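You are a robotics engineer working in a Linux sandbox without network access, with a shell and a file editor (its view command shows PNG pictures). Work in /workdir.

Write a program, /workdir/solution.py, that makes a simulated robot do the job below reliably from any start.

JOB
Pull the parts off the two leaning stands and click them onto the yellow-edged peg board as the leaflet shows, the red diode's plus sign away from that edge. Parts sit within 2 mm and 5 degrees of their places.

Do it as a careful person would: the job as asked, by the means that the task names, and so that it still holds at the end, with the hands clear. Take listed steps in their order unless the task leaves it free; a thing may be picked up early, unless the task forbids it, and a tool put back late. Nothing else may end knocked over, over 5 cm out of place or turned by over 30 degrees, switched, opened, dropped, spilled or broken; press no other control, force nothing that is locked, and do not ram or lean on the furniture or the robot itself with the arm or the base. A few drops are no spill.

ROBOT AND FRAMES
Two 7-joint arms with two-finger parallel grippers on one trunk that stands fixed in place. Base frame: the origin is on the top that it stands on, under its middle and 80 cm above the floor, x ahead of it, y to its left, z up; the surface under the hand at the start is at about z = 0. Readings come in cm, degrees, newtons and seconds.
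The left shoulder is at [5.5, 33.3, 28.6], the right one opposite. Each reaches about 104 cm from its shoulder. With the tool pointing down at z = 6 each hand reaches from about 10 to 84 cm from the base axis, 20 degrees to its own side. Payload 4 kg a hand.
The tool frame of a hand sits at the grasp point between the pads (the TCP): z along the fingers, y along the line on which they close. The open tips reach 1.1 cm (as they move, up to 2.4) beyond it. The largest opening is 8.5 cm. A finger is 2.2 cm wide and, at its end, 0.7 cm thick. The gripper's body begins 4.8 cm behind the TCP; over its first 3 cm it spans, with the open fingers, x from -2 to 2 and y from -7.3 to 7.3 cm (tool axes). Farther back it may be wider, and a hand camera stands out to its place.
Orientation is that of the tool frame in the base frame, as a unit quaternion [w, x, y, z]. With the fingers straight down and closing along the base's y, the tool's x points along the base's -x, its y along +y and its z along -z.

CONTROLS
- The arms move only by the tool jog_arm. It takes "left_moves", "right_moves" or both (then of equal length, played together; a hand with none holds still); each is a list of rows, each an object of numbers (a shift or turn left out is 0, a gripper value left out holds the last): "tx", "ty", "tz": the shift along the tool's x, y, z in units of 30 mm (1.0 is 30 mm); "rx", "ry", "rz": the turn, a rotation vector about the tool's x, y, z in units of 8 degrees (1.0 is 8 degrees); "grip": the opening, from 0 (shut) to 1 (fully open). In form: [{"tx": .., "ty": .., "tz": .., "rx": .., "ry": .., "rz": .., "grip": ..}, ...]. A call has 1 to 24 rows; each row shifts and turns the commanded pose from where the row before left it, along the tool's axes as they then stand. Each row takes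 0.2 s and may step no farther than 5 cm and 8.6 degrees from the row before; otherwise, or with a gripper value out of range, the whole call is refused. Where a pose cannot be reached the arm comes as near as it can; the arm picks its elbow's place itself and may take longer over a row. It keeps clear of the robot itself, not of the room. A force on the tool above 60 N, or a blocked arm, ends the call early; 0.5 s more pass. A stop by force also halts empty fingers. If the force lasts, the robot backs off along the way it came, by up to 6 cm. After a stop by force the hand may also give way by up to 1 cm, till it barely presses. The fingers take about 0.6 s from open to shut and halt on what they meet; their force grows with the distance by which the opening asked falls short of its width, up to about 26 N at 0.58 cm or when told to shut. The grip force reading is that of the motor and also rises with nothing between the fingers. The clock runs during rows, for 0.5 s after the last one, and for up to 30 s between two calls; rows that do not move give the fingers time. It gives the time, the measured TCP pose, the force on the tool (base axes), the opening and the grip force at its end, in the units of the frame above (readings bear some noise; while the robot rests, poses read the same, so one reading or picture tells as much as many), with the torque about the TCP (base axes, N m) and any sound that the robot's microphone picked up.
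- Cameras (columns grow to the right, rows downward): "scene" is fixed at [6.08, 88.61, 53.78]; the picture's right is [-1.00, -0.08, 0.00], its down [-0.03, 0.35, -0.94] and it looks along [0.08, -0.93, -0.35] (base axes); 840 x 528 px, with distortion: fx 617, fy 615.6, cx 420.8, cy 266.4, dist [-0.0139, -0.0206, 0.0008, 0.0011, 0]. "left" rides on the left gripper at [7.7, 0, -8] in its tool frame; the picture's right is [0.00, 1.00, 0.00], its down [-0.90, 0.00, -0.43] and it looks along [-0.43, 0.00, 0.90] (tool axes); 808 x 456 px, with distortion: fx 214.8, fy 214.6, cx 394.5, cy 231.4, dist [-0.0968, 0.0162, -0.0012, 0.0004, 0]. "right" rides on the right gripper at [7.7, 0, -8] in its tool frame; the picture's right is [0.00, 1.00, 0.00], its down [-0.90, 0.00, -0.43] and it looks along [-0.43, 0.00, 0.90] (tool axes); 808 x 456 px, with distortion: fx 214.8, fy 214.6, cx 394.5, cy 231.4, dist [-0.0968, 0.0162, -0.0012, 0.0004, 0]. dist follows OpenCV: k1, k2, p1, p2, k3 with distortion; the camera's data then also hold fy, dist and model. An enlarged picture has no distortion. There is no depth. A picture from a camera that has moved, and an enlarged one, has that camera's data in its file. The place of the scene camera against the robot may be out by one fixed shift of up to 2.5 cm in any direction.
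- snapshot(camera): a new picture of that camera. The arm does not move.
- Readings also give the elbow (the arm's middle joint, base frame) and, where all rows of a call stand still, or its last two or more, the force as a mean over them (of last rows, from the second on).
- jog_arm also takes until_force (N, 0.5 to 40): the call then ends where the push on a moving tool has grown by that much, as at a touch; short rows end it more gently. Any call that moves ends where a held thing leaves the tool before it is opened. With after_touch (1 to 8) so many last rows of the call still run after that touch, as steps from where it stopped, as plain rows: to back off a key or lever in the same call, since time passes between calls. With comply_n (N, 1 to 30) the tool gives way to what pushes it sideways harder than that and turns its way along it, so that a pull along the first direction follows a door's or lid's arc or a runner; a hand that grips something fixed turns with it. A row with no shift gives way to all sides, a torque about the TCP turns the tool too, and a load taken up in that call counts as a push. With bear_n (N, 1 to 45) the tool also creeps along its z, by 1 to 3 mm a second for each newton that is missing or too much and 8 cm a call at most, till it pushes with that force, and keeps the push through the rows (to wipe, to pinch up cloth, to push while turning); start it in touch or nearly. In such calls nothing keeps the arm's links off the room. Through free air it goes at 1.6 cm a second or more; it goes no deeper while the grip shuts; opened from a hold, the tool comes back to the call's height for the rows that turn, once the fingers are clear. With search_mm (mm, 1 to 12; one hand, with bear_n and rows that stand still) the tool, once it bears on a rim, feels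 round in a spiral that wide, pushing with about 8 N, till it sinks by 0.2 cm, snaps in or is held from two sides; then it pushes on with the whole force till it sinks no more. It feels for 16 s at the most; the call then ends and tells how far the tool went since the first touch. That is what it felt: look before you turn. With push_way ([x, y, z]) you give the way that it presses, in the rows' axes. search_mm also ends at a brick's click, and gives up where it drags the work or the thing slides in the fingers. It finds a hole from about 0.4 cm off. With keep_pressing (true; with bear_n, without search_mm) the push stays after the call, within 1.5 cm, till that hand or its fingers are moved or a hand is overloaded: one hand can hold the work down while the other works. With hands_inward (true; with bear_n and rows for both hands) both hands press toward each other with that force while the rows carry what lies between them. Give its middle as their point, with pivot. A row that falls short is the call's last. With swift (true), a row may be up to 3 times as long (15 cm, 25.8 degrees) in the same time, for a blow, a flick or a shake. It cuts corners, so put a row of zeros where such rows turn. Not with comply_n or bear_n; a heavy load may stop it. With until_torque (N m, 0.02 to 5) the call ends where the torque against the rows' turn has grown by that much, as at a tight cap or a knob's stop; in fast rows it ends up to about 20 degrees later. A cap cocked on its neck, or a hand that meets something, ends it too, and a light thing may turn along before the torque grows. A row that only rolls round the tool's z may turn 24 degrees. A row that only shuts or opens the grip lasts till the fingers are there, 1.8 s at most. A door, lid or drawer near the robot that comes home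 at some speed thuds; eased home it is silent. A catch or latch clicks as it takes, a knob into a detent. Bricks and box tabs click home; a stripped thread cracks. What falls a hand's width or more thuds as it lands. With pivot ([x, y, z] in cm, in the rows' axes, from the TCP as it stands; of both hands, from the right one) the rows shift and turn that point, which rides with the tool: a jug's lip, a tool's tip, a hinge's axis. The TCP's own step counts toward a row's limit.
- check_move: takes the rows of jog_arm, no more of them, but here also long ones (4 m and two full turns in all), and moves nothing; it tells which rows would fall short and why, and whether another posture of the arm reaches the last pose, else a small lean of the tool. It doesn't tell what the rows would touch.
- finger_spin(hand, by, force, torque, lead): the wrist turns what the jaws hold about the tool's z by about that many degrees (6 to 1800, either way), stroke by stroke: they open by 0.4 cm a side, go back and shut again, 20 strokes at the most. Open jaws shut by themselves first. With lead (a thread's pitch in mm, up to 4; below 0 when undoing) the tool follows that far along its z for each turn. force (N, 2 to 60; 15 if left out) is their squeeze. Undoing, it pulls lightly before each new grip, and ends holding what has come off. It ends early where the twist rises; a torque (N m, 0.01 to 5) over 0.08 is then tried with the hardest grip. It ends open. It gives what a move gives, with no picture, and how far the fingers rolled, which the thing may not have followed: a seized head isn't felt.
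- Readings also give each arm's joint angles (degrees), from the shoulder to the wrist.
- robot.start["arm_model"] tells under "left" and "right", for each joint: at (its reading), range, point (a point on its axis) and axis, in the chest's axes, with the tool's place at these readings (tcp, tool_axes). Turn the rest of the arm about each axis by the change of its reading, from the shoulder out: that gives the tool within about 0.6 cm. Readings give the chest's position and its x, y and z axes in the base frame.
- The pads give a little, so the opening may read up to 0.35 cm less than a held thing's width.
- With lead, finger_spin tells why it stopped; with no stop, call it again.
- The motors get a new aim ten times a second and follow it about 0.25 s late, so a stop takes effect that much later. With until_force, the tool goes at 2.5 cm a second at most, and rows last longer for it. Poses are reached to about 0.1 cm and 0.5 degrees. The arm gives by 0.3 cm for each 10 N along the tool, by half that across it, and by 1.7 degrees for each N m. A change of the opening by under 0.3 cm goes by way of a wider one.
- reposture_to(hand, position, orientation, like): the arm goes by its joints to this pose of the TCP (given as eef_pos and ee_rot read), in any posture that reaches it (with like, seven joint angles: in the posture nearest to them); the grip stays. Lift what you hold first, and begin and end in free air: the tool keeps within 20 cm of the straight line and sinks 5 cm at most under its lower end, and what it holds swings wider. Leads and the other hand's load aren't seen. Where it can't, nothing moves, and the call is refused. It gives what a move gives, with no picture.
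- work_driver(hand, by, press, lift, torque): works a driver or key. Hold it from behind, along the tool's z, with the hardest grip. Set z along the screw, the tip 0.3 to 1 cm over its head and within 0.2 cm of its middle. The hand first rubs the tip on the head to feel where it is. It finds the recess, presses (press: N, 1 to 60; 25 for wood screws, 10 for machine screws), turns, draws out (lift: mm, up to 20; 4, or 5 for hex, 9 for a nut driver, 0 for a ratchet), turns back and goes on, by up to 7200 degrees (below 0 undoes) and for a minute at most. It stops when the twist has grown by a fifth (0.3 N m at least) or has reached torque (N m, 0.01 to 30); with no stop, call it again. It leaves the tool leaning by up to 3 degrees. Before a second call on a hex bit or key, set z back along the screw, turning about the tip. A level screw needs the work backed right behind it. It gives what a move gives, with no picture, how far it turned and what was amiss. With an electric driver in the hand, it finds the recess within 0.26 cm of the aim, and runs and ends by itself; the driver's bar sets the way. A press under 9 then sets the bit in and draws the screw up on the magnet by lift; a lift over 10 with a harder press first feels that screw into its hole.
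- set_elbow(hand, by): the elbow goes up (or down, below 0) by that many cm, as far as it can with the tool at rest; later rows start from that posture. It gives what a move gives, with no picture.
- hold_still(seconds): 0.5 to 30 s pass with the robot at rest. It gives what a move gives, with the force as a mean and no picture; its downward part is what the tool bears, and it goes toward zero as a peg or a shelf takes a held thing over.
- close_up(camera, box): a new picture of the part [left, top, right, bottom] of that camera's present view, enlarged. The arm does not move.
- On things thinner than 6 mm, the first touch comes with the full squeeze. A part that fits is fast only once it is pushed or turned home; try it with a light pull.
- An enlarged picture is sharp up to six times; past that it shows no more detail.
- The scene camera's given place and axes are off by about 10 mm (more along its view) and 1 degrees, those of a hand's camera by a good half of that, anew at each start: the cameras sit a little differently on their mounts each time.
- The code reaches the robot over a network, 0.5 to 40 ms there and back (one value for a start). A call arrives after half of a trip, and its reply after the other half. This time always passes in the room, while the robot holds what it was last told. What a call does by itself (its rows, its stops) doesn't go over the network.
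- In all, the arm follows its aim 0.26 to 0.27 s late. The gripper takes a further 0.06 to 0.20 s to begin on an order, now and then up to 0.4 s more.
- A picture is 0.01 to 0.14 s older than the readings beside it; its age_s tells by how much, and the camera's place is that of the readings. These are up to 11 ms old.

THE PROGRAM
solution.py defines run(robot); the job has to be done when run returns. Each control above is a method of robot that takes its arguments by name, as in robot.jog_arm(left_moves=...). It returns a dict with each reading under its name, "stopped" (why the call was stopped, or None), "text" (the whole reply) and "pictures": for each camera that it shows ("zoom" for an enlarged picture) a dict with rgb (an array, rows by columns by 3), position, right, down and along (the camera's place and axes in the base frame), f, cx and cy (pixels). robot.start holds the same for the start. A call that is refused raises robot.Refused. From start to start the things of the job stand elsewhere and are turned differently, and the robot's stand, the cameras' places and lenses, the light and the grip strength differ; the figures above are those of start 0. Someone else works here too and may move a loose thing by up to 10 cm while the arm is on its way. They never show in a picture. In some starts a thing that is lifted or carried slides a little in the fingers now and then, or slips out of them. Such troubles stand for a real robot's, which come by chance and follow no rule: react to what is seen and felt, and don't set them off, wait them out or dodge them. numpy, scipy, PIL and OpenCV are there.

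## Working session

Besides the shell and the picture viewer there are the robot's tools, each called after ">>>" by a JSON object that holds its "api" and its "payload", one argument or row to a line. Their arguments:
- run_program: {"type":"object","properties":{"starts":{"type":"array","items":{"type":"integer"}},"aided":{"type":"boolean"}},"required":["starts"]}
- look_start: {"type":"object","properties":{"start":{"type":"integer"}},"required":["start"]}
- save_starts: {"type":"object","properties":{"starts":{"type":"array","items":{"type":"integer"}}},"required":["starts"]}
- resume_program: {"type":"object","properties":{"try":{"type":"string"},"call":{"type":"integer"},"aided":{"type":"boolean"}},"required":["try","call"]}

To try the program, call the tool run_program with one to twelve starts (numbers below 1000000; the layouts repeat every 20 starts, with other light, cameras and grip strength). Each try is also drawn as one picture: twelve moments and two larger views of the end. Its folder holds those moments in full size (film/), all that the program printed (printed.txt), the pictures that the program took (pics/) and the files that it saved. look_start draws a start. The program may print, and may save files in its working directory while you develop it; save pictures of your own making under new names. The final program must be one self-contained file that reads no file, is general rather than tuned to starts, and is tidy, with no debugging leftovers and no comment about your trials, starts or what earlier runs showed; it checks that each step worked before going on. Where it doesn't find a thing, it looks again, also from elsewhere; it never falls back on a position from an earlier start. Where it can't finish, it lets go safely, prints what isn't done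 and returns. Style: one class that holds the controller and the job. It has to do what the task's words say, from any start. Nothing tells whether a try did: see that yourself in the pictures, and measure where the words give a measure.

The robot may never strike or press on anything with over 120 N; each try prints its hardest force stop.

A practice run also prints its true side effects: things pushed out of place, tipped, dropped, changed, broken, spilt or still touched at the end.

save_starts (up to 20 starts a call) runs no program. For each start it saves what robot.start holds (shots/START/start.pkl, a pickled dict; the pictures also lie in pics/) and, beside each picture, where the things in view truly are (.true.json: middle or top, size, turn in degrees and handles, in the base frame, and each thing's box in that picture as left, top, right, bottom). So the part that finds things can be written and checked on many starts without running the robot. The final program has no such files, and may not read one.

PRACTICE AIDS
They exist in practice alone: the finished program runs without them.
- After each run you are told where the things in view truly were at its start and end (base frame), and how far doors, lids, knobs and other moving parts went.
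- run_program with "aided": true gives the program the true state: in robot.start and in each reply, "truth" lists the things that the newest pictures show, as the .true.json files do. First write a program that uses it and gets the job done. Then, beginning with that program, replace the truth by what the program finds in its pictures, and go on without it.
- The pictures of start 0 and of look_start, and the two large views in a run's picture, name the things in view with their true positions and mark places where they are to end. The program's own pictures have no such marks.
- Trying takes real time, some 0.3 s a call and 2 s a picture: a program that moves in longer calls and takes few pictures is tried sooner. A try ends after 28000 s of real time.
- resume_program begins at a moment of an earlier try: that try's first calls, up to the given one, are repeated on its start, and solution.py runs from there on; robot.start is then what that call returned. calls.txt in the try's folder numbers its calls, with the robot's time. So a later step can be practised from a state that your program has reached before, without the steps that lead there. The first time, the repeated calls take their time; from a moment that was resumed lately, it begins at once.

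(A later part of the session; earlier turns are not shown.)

```bash
cd /workdir; ls; wc -l src/*; cat build.sh; cat src/a_geo.py
```

```text
base.py
build.sh
cal0.py
cal1.py
cases.py
cs
dev.py
devlib.py
e1.py
e2.py
e3.py
e4.py
f0.txt
f1.txt
feas.py
feas2.py
geo.pkl
geo1.py
geo2.py
kin.py
lg.sh
mont.py
off.py
pics
runs
shots
slim.py
solution.py
src
src_bak1
st1_0.pkl
st1_1.pkl
start0
t1.py
t10.py
t11.py
t12.py
t13.py
t14.py
t2.py
t3.py
t4.py
t5.py
t6.py
t7.py
t8.py
t9.py
truth.py
util.py
v
  519 src/a_geo.py
  136 src/b_arm.py
  731 src/c_class.py
   68 src/x_dev.py
 1454 total
#!/bin/bash
# build.sh [main-expression | file.py]
cd /workdir
cat src/[a-w]_*.py src/x_dev.py > solution.py
if [ -f "$1" ]; then cat "$1" >> solution.py; else echo "def MAIN(d): ${1:-d.build()}" >> solution.py; fi
python -c "import ast;ast.parse(open('/workdir/solution.py').read())"
"""Builds the leaflet's press-stud circuit on the yellow-edged peg board.

Lengths are in cm and poses are 4 x 4 matrices.  A peg plate (the board or a
stand) has its origin amid its pegs, level with the rims of its octagonal holes;
x counts the columns and y the rows.  The board's yellow edge runs before row 0.
A part has its origin amid its underside and x along its length.
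"""
from collections import Counter
from itertools import chain, islice, product
from types import SimpleNamespace as Record

import cv2
import numpy as np
from scipy.ndimage import gaussian_filter1d
from scipy.spatial.transform import Rotation

PITCH = 2.8  # from peg to peg
THICK = 0.65  # a part's body, and so one level of the circuit
SEAT = 0.11  # a plate's top, over the rims of its holes
BOARD_HEIGHT, BOARD_HOLES = 1.08, (6, 6)
YELLOW_EDGE = 10.55  # from the board's origin
STAND_HEIGHT, STAND_HOLES, STAND_TILT = 8.6, (4, 7), 38
LEAFLET_TILT = 62

# The leaflet's steps: kind, column, row, level, heading.  The diode's plus sign is at its -x end.
CIRCUIT = [
    ("supply", 0.5, 1, 0, 90), ("fuse", 4, 0, 0, 0), ("sounder", 4, 3, 0, 90),
    ("resistor", 6, 1, 0, 90), ("long link", 3, 6, 0, 0), ("medium link", 6, 5, 0, 90),
    ("medium link", 2, 0, 1, 0), ("long link", 1, 4, 1, 90), ("diode", 6, 3, 1, -90),
    ("medium link", 4, 5, 1, 90), ("medium link", 4, 1, 1, 90),
    ("short link", 5.5, 6, 1, 0), ("short link", 5.5, 0, 1, 0),
]

HANDS = ("left", "right")
UP = np.array([0.0, 0.0, 1.0])
DOWN = np.diag([-1.0, 1.0, -1.0, 1.0])  # the fingers straight down, the camera on the -x side
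FULL_OPENING = 8.5
UPPER_ARM, FOREARM, WRIST_TO_TCP = 42.1, 31.4, 31.0
SWIVELS = np.radians([0, -20, 20, -40, 40])  # of the elbow, from its highest place
TILTS = (0, 12, -12, 24, -24, 36, -36, -42, 46)  # of the hand on a part; above 0 its camera is on the upper side
HANDS_APART = 2.7  # along a part that passes from one to the other
TIP_GAP = 0.18  # from the lowest corner of a finger to the underside of the part that it holds


# ---------------------------------------------------------------- poses

def unit(v):
    return v / (np.linalg.norm(v, axis=-1, keepdims=True) + 1e-12)


def nudge(v):
    """Poses from shifts and rotation vectors, six numbers each."""
    v = np.array(v, float)
    pose = np.tile(np.eye(4), v.shape[:-1] + (1, 1))
    pose[..., :3, :3] = Rotation.from_rotvec(v[..., 3:]).as_matrix()
    pose[..., :3, 3] = v[..., :3]
    return pose


def shift(x, y, z):
    return nudge([x, y, z, 0, 0, 0])


def turn(axis, degrees):
    return nudge(np.eye(6)[3 + "xyz".index(axis)] * np.radians(degrees))


def offset(a, b):
    """The shift and rotation vector from pose a to pose b, in a's axes."""
    step = np.linalg.inv(a) @ b
    return np.concatenate([step[..., :3, 3], Rotation.from_matrix(step[..., :3, :3]).as_rotvec()], -1)


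def kinship(pose, poses):
    """From 1 for the same pose down to 0 for a much different one."""
    way = offset(pose, poses)
    return np.exp(-(way[:, 3:] ** 2).sum(1) - (way[:, :3] ** 2).sum(1) / 400)


def transform(pose, points):
    return np.asarray(points, float) @ np.swapaxes(pose[..., :3, :3], -1, -2) + pose[..., None, :3, 3]


def line(a, b, step):
    """Poses from just after a up to b, at most a step or 7.5 degrees apart."""
    move = offset(a, b)
    count = int(max(np.linalg.norm(move[:3]) / step, np.linalg.norm(move[3:]) / np.radians(7.5))) + 1
    return a @ nudge(np.arange(1, count + 1)[:, None] / count * move)


def rows_through(start, poses):
    """The rows of jog_arm that lead from a pose through the given ones."""
    steps = offset(np.concatenate([[start], poses[:-1]]), poses) / np.repeat([3, np.radians(8)], 3)
    return [dict(zip(("tx", "ty", "tz", "rx", "ry", "rz"), step)) for step in steps.tolist()]


def level(board):
    """The board's pose as it would be flat on the table."""
    return shift(*board[:2, 3], BOARD_HEIGHT) @ turn("z", np.degrees(np.arctan2(board[1, 0], board[0, 0])))


def grid(xs, ys, z=0.0):
    x, y = np.meshgrid(xs, ys)
    return np.stack([x, y, np.full(x.shape, z)], -1)


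def lattice(columns, rows):
    """A centred lattice of the pegs' pitch."""
    return grid(np.arange(columns) - (columns - 1) / 2, np.arange(rows) - (rows - 1) / 2) * PITCH


# ---------------------------------------------------------------- the parts

def contour(corners, height, foot):
    """Points along a polygon: x, y, z, the normal that leaves the part's face, and the z of the
    edge that shows when this normal points at the camera (nan if then it is hidden)."""
    corners, points = np.array(corners, float), []
    for a, b in zip(corners, np.roll(corners, -1, 0)):
        count = max(1, round(np.linalg.norm(b - a) / 0.25))
        x, y = unit(b - a)
        points += [[*(a + (b - a) * (i + 0.5) / count), height, y, -x, foot] for i in range(count)]
    return np.array(points)


def disc(x, y, radius=0.41, height=THICK + 0.02):
    angles = np.arange(12) * -np.pi / 6
    return contour(np.c_[x + radius * np.cos(angles), y + radius * np.sin(angles)], height, np.nan)


def make_kind(half, tone, edges, bump, holds, label=None, roll=0):
    """How a part looks and is held with one of its faces up.

    half: half length and width; tone: what sets the face off in a picture; bump: what stands up
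    from the face; holds: where along it to grip; label: the middle and half size of a
    printed patch whose like at the other end is blank; roll: how far it is from upright.
    """
    return Record(half=np.array(half), tone=tone, edges=np.concatenate(edges), bump=bump, holds=holds,
                  label=label, roll=roll)


def make_link(count, label):
    """A link upright, upside down and on its side."""
    studs = lattice(count, 1)[0, :, 0]
    end = studs[-1] + 0.68
    side = [(x + dx, y) for x in studs for dx, y in ((-0.8, -0.49), (-0.33, -0.69), (0.33, -0.69), (0.8, -0.49))]
    side = np.array([(-end, -0.3)] + side[1:-1] + [(end, -0.3)])
    edges = [contour(np.r_[side, -side], THICK - 0.04, 0.08)] + [disc(x, 0) for x in studs]
    flank = [contour([(-end, -0.24), (end, -0.24), (end, 0.24), (-end, 0.24)], 1.2, 0.2)]
    bump = ([-end + 0.4, -0.25, 0], [end - 0.4, 0.25, 1.0])
    holds = (0, PITCH, -PITCH) if count > 2 else (HANDS_APART / 2, -HANDS_APART / 2)
    return [make_kind((end, 0.69), "green", edges, bump, holds if count > 2 else (0,), label),
            make_kind((end, 0.69), "green", edges, bump, holds, roll=180),
            make_kind((end, 0.55), "green", flank, bump, holds, roll=90)]


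def make_card(tone, label, width=1.03, studs=((-PITCH, 0), (PITCH, 0)), marks=(),
              bump=([-0.7, -0.7, 0], [0.7, 0.7, 1.3])):
    """A card upright and upside down."""
    inner = width - 0.11
    side = np.array([(-3.7, 0.53 - inner), (-3.16, -inner), (3.16, -inner), (3.7, 0.53 - inner)])
    face = contour(np.r_[side, -side], THICK, THICK)
    face = face[~np.all((face[:, :2] > bump[0][:2]) & (face[:, :2] < np.add(bump[1][:2], 0.3)), axis=1)]
    side = side + np.sign(side) * 0.1
    sockets = [disc(x, y, 0.42, THICK - 0.1) for x in (-PITCH, 0, PITCH) for y in {studs[0][1], -studs[0][1]}]
    back = [contour(np.r_[side, -side], THICK - 0.1, 0.05), *sockets]
    return [make_kind((3.8, width), tone, [face, *(disc(*stud) for stud in studs), *marks], bump, (0, 2, -2), label),
            make_kind((3.8, width), "light", back, ([-3, -0.3, 0], [3, 0.3, THICK]), (0, 2, -2), roll=180)]


# Each is looked for before those that it might pass for.
FACES = {
    "supply": make_card("warm", (-2.8, -1.4, 0.5, 0.5), 2.37, [(-2.8, -1.4), (2.8, -1.4), (-2.8, 1.4)],
                        bump=([-2.2, -0.35, 0], [3.5, 2.3, 2.8])),
    "fuse": make_card("warm", (-1.5, -0.3, 0.8, 0.4), marks=[disc(0, 0)]),
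    "diode": make_card("warm", (0.85, 0, 0.3, 0.3)),
    "sounder": make_card("dark", (-2.05, -0.55, 0.35, 0.2), marks=[disc(0, 0, 0.68, THICK + 0.35)]),
    "resistor": make_card("dark", (-1.75, -0.52, 0.6, 0.18)),
    "long link": make_link(5, (-1.4, 0, 0.6, 0.25)),
    "medium link": make_link(3, (-1.4, 0, 0.6, 0.25)),
    "short link": make_link(2, (0, 0, 0.6, 0.25)),
}
KINDS = {name: faces[0] for name, faces in FACES.items()}


def seats(step):
    """The poses on the board that fulfil a step of the circuit."""
    kind, column, row, level, heading = step
    pose = shift((column - 3) * PITCH, (row - 3) * PITCH, SEAT + level * THICK) @ turn("z", heading)
    return [pose, pose @ turn("z", 180)] if "link" in kind else [pose]


# ---------------------------------------------------------------- pictures

def camera_pose(picture):
    pose = shift(*picture["position"])
    pose[:3, :3] = Rotation.from_matrix(np.c_[picture["right"], picture["down"], picture["along"]]).as_matrix()
    return pose


def make_view(picture, mount):
    """A view of a picture; the mount is how the camera sits against its stated place."""
    stated = camera_pose(picture)
    return Record(rgb=picture["rgb"], grey=picture["rgb"].mean(2, dtype=np.float32), dist=picture.get("dist", (0, 0)),
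                  f=np.array([picture["f"], picture.get("fy", picture["f"])]),
                  centre=np.array([picture["cx"], picture["cy"]]) - 0.5, stated=stated, pose=stated @ mount, tones={})


def project(view, points):
    local = (points - view.pose[:3, 3]) @ view.pose[:3, :3]
    flat = np.clip(local[..., :2] / np.maximum(local[..., 2:], 1e-3), -50, 50)
    r2 = (flat ** 2).sum(-1, keepdims=True)
    return view.f * flat * (1 + view.dist[0] * r2 + view.dist[1] * r2 ** 2) + view.centre


def sample(view, image, points):
    """The image's values where the view shows a two-dimensional array of points; nan outside."""
    pixels = project(view, points).astype(np.float32)
    return cv2.remap(image, pixels[..., 0], pixels[..., 1], cv2.INTER_LINEAR, borderValue=(np.nan,) * 3)


def rectify(view, image, plane, half, scale):
    """The image as it would look from straight over a plane, at scale pixels to the cm."""
    xs, ys = (np.arange(-round(h * scale), round(h * scale) + 1) / scale for h in half)
    return sample(view, image, transform(plane, grid(xs, ys)))


def toned(view, tone):
    """A channel in which the named colour is high."""
    if tone not in view.tones:
        red, green, blue = cv2.split(view.rgb.astype(np.float32))
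        total = red + green + blue + 15
        view.tones.update(light=0.5 * np.log(total), dark=-0.25 * np.log(total),
                          green=np.maximum((green - red) / total, -0.03),
                          warm=(red - blue) / total, yellow=(np.minimum(red, green) - blue) / total)
    return view.tones[tone]


def misfit(pose, marks):
    """How far the rays to marks pass from their points on a body at a pose in the camera's axes."""
    local = np.linalg.inv(pose)
    eye, rays = local[:3, 3], marks[:, 5:] @ local[:3, :3].T
    hits = eye + rays * ((marks[:, 2] - eye[2]) / rays[:, 2])[:, None]
    return ((hits - marks[:, :3])[:, :2] * marks[:, 3:5]).sum(1)


def sightings(view, pose, points, normals, seen):
    """Marks for misfit: points of a body, the directions that count, and the rays to where they showed."""
    return np.c_[points, normals, transform(np.linalg.inv(view.pose) @ pose, seen)]


def solve(misses, v, noise, leeway):
    """The values that bring the misses to zero, outliers aside, each held to zero by its leeway."""
    for _ in range(8):
        miss = misses(v)
        slopes = np.array([(misses(v + step) - miss) / 1e-5 for step in np.eye(len(v)) * 1e-5])
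        weighted = slopes / (noise ** 2 + miss ** 2)
        v = v - np.linalg.solve(weighted @ slopes.T + np.diag(leeway ** -2), weighted @ miss + v / leeway ** 2)
    return v


def adjust(sights, expected, pose, noise, leeway, swell=1e-4):
    """The pose that best explains the marks of views, and their misses.

    It is held to the expected one by a leeway in cm and degrees; blur may move all edges outward by about swell.
    """
    def misses(v):
        moved = expected @ nudge(v[:6])
        return np.concatenate([misfit(np.linalg.inv(view.pose) @ moved, marks) for view, marks in sights]) - v[6]

    v = solve(misses, np.r_[offset(expected, pose), 0], noise, np.r_[leeway[:3], np.radians(leeway[3:]), swell])
    return expected @ nudge(v[:6]), np.abs(misses(v))


def find_holes(view, pose, holes, radius):
    """Which of the holes of a plate show within a radius of their places, and where in its plane."""
    scale, size, half = 20, 26, np.abs(holes).max(0)[:2].round() + 4
    x, y, _ = np.abs(np.moveaxis(grid(*[np.arange(-size, size + 1) / scale] * 2), -1, 0))
    rim = np.exp(-((np.maximum(np.maximum(x, y), (x + y) / 2 ** 0.5) - 0.97) / 0.07) ** 2)
    top = np.nan_to_num(rectify(view, view.grey, pose, half, scale))
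    lines = np.minimum(cv2.morphologyEx(top, cv2.MORPH_TOPHAT, np.ones((5, 5))), 60)
    match = cv2.matchTemplate(lines, rim.astype(np.float32), cv2.TM_CCOEFF_NORMED)
    reach, found, seen = round(radius * scale), [], []
    for index, hole in enumerate(holes):
        left, upper = np.round((hole[:2] + half) * scale).astype(int) - size - reach
        window = match[upper:upper + 2 * reach + 1, left:left + 2 * reach + 1]
        _, score, _, (u, v) = cv2.minMaxLoc(window)
        if score > 0.38 and 0 < min(u, v) and max(u, v) < 2 * reach:
            fine = [summit(*window[v, u - 1:u + 2]), summit(*window[v - 1:v + 2, u])]
            found.append(index)
            seen.append([*((np.array([left + u, upper + v]) + size + fine) / scale - half), 0])
    return found, np.array(seen)


def summit(before, middle, after):
    """The place of a parabola's top, from three samples a unit apart."""
    return np.clip((after - before) / (2 * (2 * middle - before - after) + 1e-9), -0.5, 0.5)


def fit_plate(view, expected, shape, radius, leeway):
    """A plate's pose from its holes and the marks that agree with it, or None."""
    pose, holes = expected, lattice(*shape).reshape(-1, 3)
    for reach in (radius, max(0.3, radius / 2), 0.2):
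        found, seen = find_holes(view, pose, holes, reach)
        if len(found) < 4:
            return None
        marks = np.concatenate([sightings(view, pose, holes[found], [axis] * len(found), seen) for axis in np.eye(2)])
        pose, misses = adjust([(view, marks)], expected, pose, reach / 10, leeway)
    good = misses.reshape(2, -1).max(0) < 0.06
    return Record(pose=pose, count=good.sum(), marks=marks[np.tile(good, 2)]) if good.sum() >= 4 else None


def recentre(view, pose, shape):
    """A plate's pose moved by whole pegs, if that takes in clearly more of the holes in view."""
    wide = lattice(shape[0] + 6, shape[1] + 6)
    present = np.zeros(wide.shape[:2])
    present.flat[find_holes(view, pose, wide.reshape(-1, 3), 0.2)[0]] = 1
    counts = np.lib.stride_tricks.sliding_window_view(present, shape[::-1]).sum((2, 3))
    counts[3, 3] += 1.5
    row, column = np.unravel_index(counts.argmax(), counts.shape)
    return pose @ shift((column - 3) * PITCH, (row - 3) * PITCH, 0)


def find_plate(view, guess, shape):
    """A plate's fit from a rough guess, if most of it shows."""
    loose = (2, 2, 2, 3, 3, 10)
    fit = fit_plate(view, guess, shape, 1.3, loose)
    fit = fit and fit_plate(view, recentre(view, fit.pose, shape), shape, 0.4, loose)
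    return fit if fit and fit.count >= 0.33 * np.prod(shape) else None


def fit_mount(seen, board):
    """The camera's mount and the board's pose that explain the marks of several views, and the worst view's miss."""
    flat = level(board)
    leeway = np.array([1, 1, 1, 0.02, 0.02, 0.02, 5, 5, 0.2, 0.01, 0.01, 0.3])

    def misses(v):
        return [misfit(np.linalg.inv(stated @ nudge(v[:6])) @ flat @ nudge(v[6:]), marks) for _, stated, marks in seen]

    v = solve(lambda v: np.concatenate(misses(v)), np.zeros(12), 0.15, leeway)
    return nudge(v[:6]), flat @ nudge(v[6:]), max(np.sqrt(np.mean(miss ** 2)) for miss in misses(v))


def board_guesses(view):
    """The poses that the board may have on either side of each long yellow strip in view."""
    scale, half, guesses = 5, np.array([50, 60]), []
    plane = shift(*view.pose[:2, 3], BOARD_HEIGHT)
    yellow = np.nan_to_num(rectify(view, toned(view, "yellow"), plane, half, scale)) > 0.16
    for outline in cv2.findContours(yellow.astype(np.uint8), cv2.RETR_EXTERNAL, cv2.CHAIN_APPROX_NONE)[0]:
        middle, size, angle = cv2.minAreaRect(outline)
        if 13 < max(size) / scale < 24 and min(size) / scale < 3:
            strip = plane @ shift(*(np.array(middle) / scale - half), 0) @ turn("z", angle + 90 * (size[1] > size[0]))
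            guesses += [strip @ turn("z", side) @ shift(0, YELLOW_EDGE, 0) for side in (0, 180)]
    return sorted(guesses, key=lambda pose: -pose[0, 3])


def has_yellow_edge(view, board):
    """Whether yellow shows along the board's front, and not along its back."""
    band = grid(np.arange(-8, 8.1, 0.5), np.arange(-0.6, 0.61, 0.1) - YELLOW_EDGE, SEAT)
    front, back = ((np.nan_to_num(sample(view, toned(view, "yellow"), transform(pose, band))) > 0.16).any(0).mean()
                   for pose in (board, board @ turn("z", 180)))
    return front > back + 0.25


def stand_guesses(view, around, leaflet):
    """Poses before the leaflet at which dark holes and light bars alternate as on a stand, likeliest first."""
    scale, half, border = 3, 24, 12
    shade = cv2.GaussianBlur(toned(view, "dark"), (0, 0), 0.8)
    points = grid(lattice(4, 1)[0, :, 0], lattice(1, 15)[:, 0, 1] / 2)
    slope = shift(0, 0, STAND_HEIGHT) @ turn("x", STAND_TILT)
    layers = [rectify(view, shade, shift(*around[:2], z), [half + border] * 2, scale)
              for z in transform(slope, points[:, 0])[:, 2]]
    headings, side, scores = np.arange(-120, -59, 3), 2 * half * scale + 1, []
    for heading in headings:
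        places = np.round((transform(turn("z", heading) @ slope, points)[..., :2] + border) * scale).astype(int)
        dark = np.array([[layer[v:v + side, u:u + side] for u, v in row] for layer, row in zip(layers, places)])
        contrast = dark[1::2] - np.maximum(dark[:-1:2], dark[2::2])
        scores.append(np.nan_to_num(np.clip(contrast, -0.02, 0.08)).mean((0, 1)))
    ground = grid(*(np.linspace(middle - half, middle + half, side) for middle in around[:2]))
    best = np.where(transform(np.linalg.inv(leaflet), ground)[..., 2] > 3, np.max(scores, 0), -1)
    for _ in range(2):
        u, v = cv2.minMaxLoc(best)[3]
        yield shift(*ground[v, u]) @ turn("z", headings[np.argmax([score[v, u] for score in scores])]) @ slope
        best[np.linalg.norm(ground - ground[v, u], axis=2) < 12] = -1


def find_leaflet(views, board):
    """The leaning plane behind the board on which the views agree best."""
    images = [cv2.GaussianBlur(view.grey, (0, 0), 1) - cv2.GaussianBlur(view.grey, (0, 0), 4) for view in views]
    sheet = grid(np.arange(-22, 22, 0.4), np.arange(0, 22, 0.4))

    def agreement(plane):
        prints = np.nan_to_num([np.tanh(sample(view, image, transform(plane, sheet)) / 15)
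                                for view, image in zip(views, images)])
        return (prints.sum(0) ** 2).sum() - (prints ** 2).sum()

    return max((shift(board[0, 3] + distance, board[1, 3], 0) @ turn("z", heading) @ turn("x", LEAFLET_TILT)
                for distance in np.arange(11, 36, 0.5) for heading in np.arange(-111, -68, 3)), key=agreement)


def visible_edges(view, kind, pose):
    """The points and normals of a part's edges as they show from the camera."""
    edges = kind.edges.copy()
    eye = (np.linalg.inv(pose) @ view.pose)[:3, 3]
    facing = (unit(eye - edges[:, :3])[:, :2] * edges[:, 3:5]).sum(1)
    edges[:, 2] = np.where(facing > 0.3 * np.isnan(edges[:, 5]), edges[:, 5], edges[:, 2])
    edges = edges[~np.isnan(edges[:, 2])]
    return edges[:, :3], np.c_[edges[:, 3:5], np.zeros(len(edges))]


def colour_ends(inner, outer):
    """How clearly a colour ends between an inner sample and outer ones, from 0 to 1; a third where they are unseen."""
    return np.nan_to_num(np.clip((inner - np.min(outer, 0)) / 0.08, 0, 1), nan=1 / 3)


def likeness(view, kind, poses, reach):
    """For each of many poses, the share of a part's edges at which its colour ends within reach."""
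    image, (points, normals) = toned(view, kind.tone), visible_edges(view, kind, poses[len(poses) // 2])
    inner, *outer = (sample(view, image, transform(poses, points + normals * depth))
                     for depth in (-reach, *np.arange(0.05 - reach, reach + 0.06, 0.08)[1:]))
    return colour_ends(inner, outer).mean(1)


def edge_marks(view, kind, pose, reach):
    """Marks of the edges that show within reach of a part's, and how many were to be expected."""
    points, normals = visible_edges(view, kind, pose)
    depths = np.arange(-reach - 0.06, reach + 0.061, 0.015)
    profiles = sample(view, toned(view, kind.tone),
                      transform(pose, points[:, None] + normals[:, None] * depths[:, None]))
    shown = ~np.isnan(profiles).any(1)
    drops = -gaussian_filter1d(np.nan_to_num(profiles), 1.5, order=1, mode="nearest")
    at = (drops * np.exp(-0.7 * (depths / reach) ** 2))[:, 1:-1].argmax(1) + 1
    around = [drops[np.arange(len(at)), at + i] for i in (-1, 0, 1)]
    seen = points + normals * (depths[at] + 0.015 * summit(*around))[:, None]
    marks = sightings(view, pose, points, normals[:, :2], seen)
    return marks[shown & (around[1] > 0.005)], max(shown.sum(), 0.6 * len(shown))


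def fit_part(views, kind, expected, leeway, pose):
    """A part's pose from its edges and a guess, and the share of the edges in view that agree with it."""
    for reach in (0.3, 0.15, 0.1):
        marks, counts = zip(*(edge_marks(view, kind, pose, reach) for view in views))
        if sum(map(len, marks)) < 15:
            return expected, 0.0
        pose, misses = adjust(list(zip(views, marks)), expected, pose, max(0.04, reach / 4), leeway, 0.04)
    return pose, (misses < 0.05).sum() / sum(counts)


def spot_part(view, kind, expected, leeway):
    """Like fit_part, for a part that may lie up to twice its leeway from the expected pose, within its plane."""
    steps = [np.arange(-int(2 * most / step), int(2 * most / step) + 1) * step
             for most, step in zip(np.take(leeway, (0, 1, 5)), (0.25, 0.25, 4))]
    moves = np.array([(x, y, 0, 0, 0, np.radians(angle)) for x, y, angle in product(*steps)])
    poses = expected @ nudge(moves)
    scores = likeness(view, kind, poses, 0.2) - 0.03 * np.linalg.norm(moves * (1, 1, 0, 0, 0, 3), axis=1)
    return fit_part([view], kind, expected, leeway, poses[scores.argmax()])


def print_contrast(view, kind, pose):
    """How much the tone varies where a part at a pose would have its label."""
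    x, y, length, width = kind.label
    patch = grid(x + np.linspace(-length, length, 25), y + np.linspace(-width, width, 15), THICK)
    return np.nan_to_num(sample(view, toned(view, kind.tone), transform(pose, patch)).std())


def read_heading(views, kind, pose):
    """The pose, or the same turned end for end, as the part's printed label tells."""
    return max((pose, pose @ turn("z", 180)), key=lambda p: sum(print_contrast(view, kind, p) for view in views))


def read_face(views, name, pose):
    """Whether a flat part is upright or upside down, as its print tells, and its pose."""
    upright, underside = FACES[name][:2]
    pose = read_heading(views, upright, pose)
    printed = np.median([print_contrast(view, upright, pose) for view in views]) > 0.025
    return upright if printed else underside, pose


def without(view, parts):
    """The view with parts, given as kinds and poses, blanked out."""
    blank = np.zeros(view.grey.shape, np.uint8)
    for kind, pose in parts:
        corners = transform(pose, list(product(*zip(-kind.half - 0.1, kind.half + 0.1), (0, THICK))))
        if (transform(np.linalg.inv(view.pose), corners)[:, 2] > 3).all():
            cv2.fillConvexPoly(blank, cv2.convexHull(project(view, corners).round().astype(np.int32)), 1)
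    return Record(**{**vars(view), "rgb": np.where(blank[..., None], np.float32("nan"), view.rgb), "tones": {}})


def sweep(view, kind, plane, half):
    """The poses on a square of a plane at which a part's outline fits better than close by."""
    scale, border = 6, 7
    side, image = 2 * half * scale + 1, toned(view, kind.tone)
    ground = grid(*[np.linspace(-half - border, half + border, side + 2 * border * scale)] * 2, THICK)
    top = sample(view, image, transform(plane, ground))
    ends = []
    for angle in np.arange(16) * np.pi / 8:
        inner, *outer = (cv2.warpAffine(top, np.c_[np.eye(2), -depth * scale * np.array([np.cos(angle), np.sin(angle)])],
                                        top.shape) for depth in (-0.22, -0.05, 0.1, 0.25))
        ends.append(colour_ends(inner, outer))
    headings, scores = np.radians(np.arange(0, 360, 4)), []
    for turned in nudge(headings[:, None] * np.r_[0, 0, 0, UP]):
        places = np.round((transform(turned, kind.edges[:, :3])[:, :2] + border) * scale).astype(int)
        x, y = turned[:2, :2] @ kind.edges[:, 3:5].T
        ways = np.round(np.arctan2(y, x) * 8 / np.pi).astype(int)
        scores.append(sum(ends[way][v:v + side, u:u + side] for way, (u, v) in zip(ways, places)) / len(ways))
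    moves = np.zeros((side, side, 6))
    moves[..., :3], moves[..., 5] = grid(*[np.linspace(-half, half, side)] * 2), headings[np.argmax(scores, 0)]
    best = np.max(scores, 0)
    peaks = (best == cv2.dilate(best, np.ones((9, 9)))) & (best > 0.5)
    return plane @ nudge(moves[peaks])


def home_in(views, kind, guess):
    """Like fit_part, from a guess that may be off by a centimetre and tilted."""
    pose, spread, dice = guess, np.array([0.4, 0.4, 0.7, 0.25, 0.2, 0.06]), np.random.default_rng(0)
    for reach in (0.4, 0.3, 0.3, 0.2, 0.2):
        moves = dice.normal(size=(1200, 6)) * spread
        best = moves[sum(likeness(view, kind, pose @ nudge(moves), reach) for view in views).argsort()[-40:]]
        pose, spread = pose @ nudge(best.mean(0)), 1.3 * best.std(0)
    return fit_part(views, kind, pose, (0.3, 0.3, 0.3, 8, 5, 3), pose)
```

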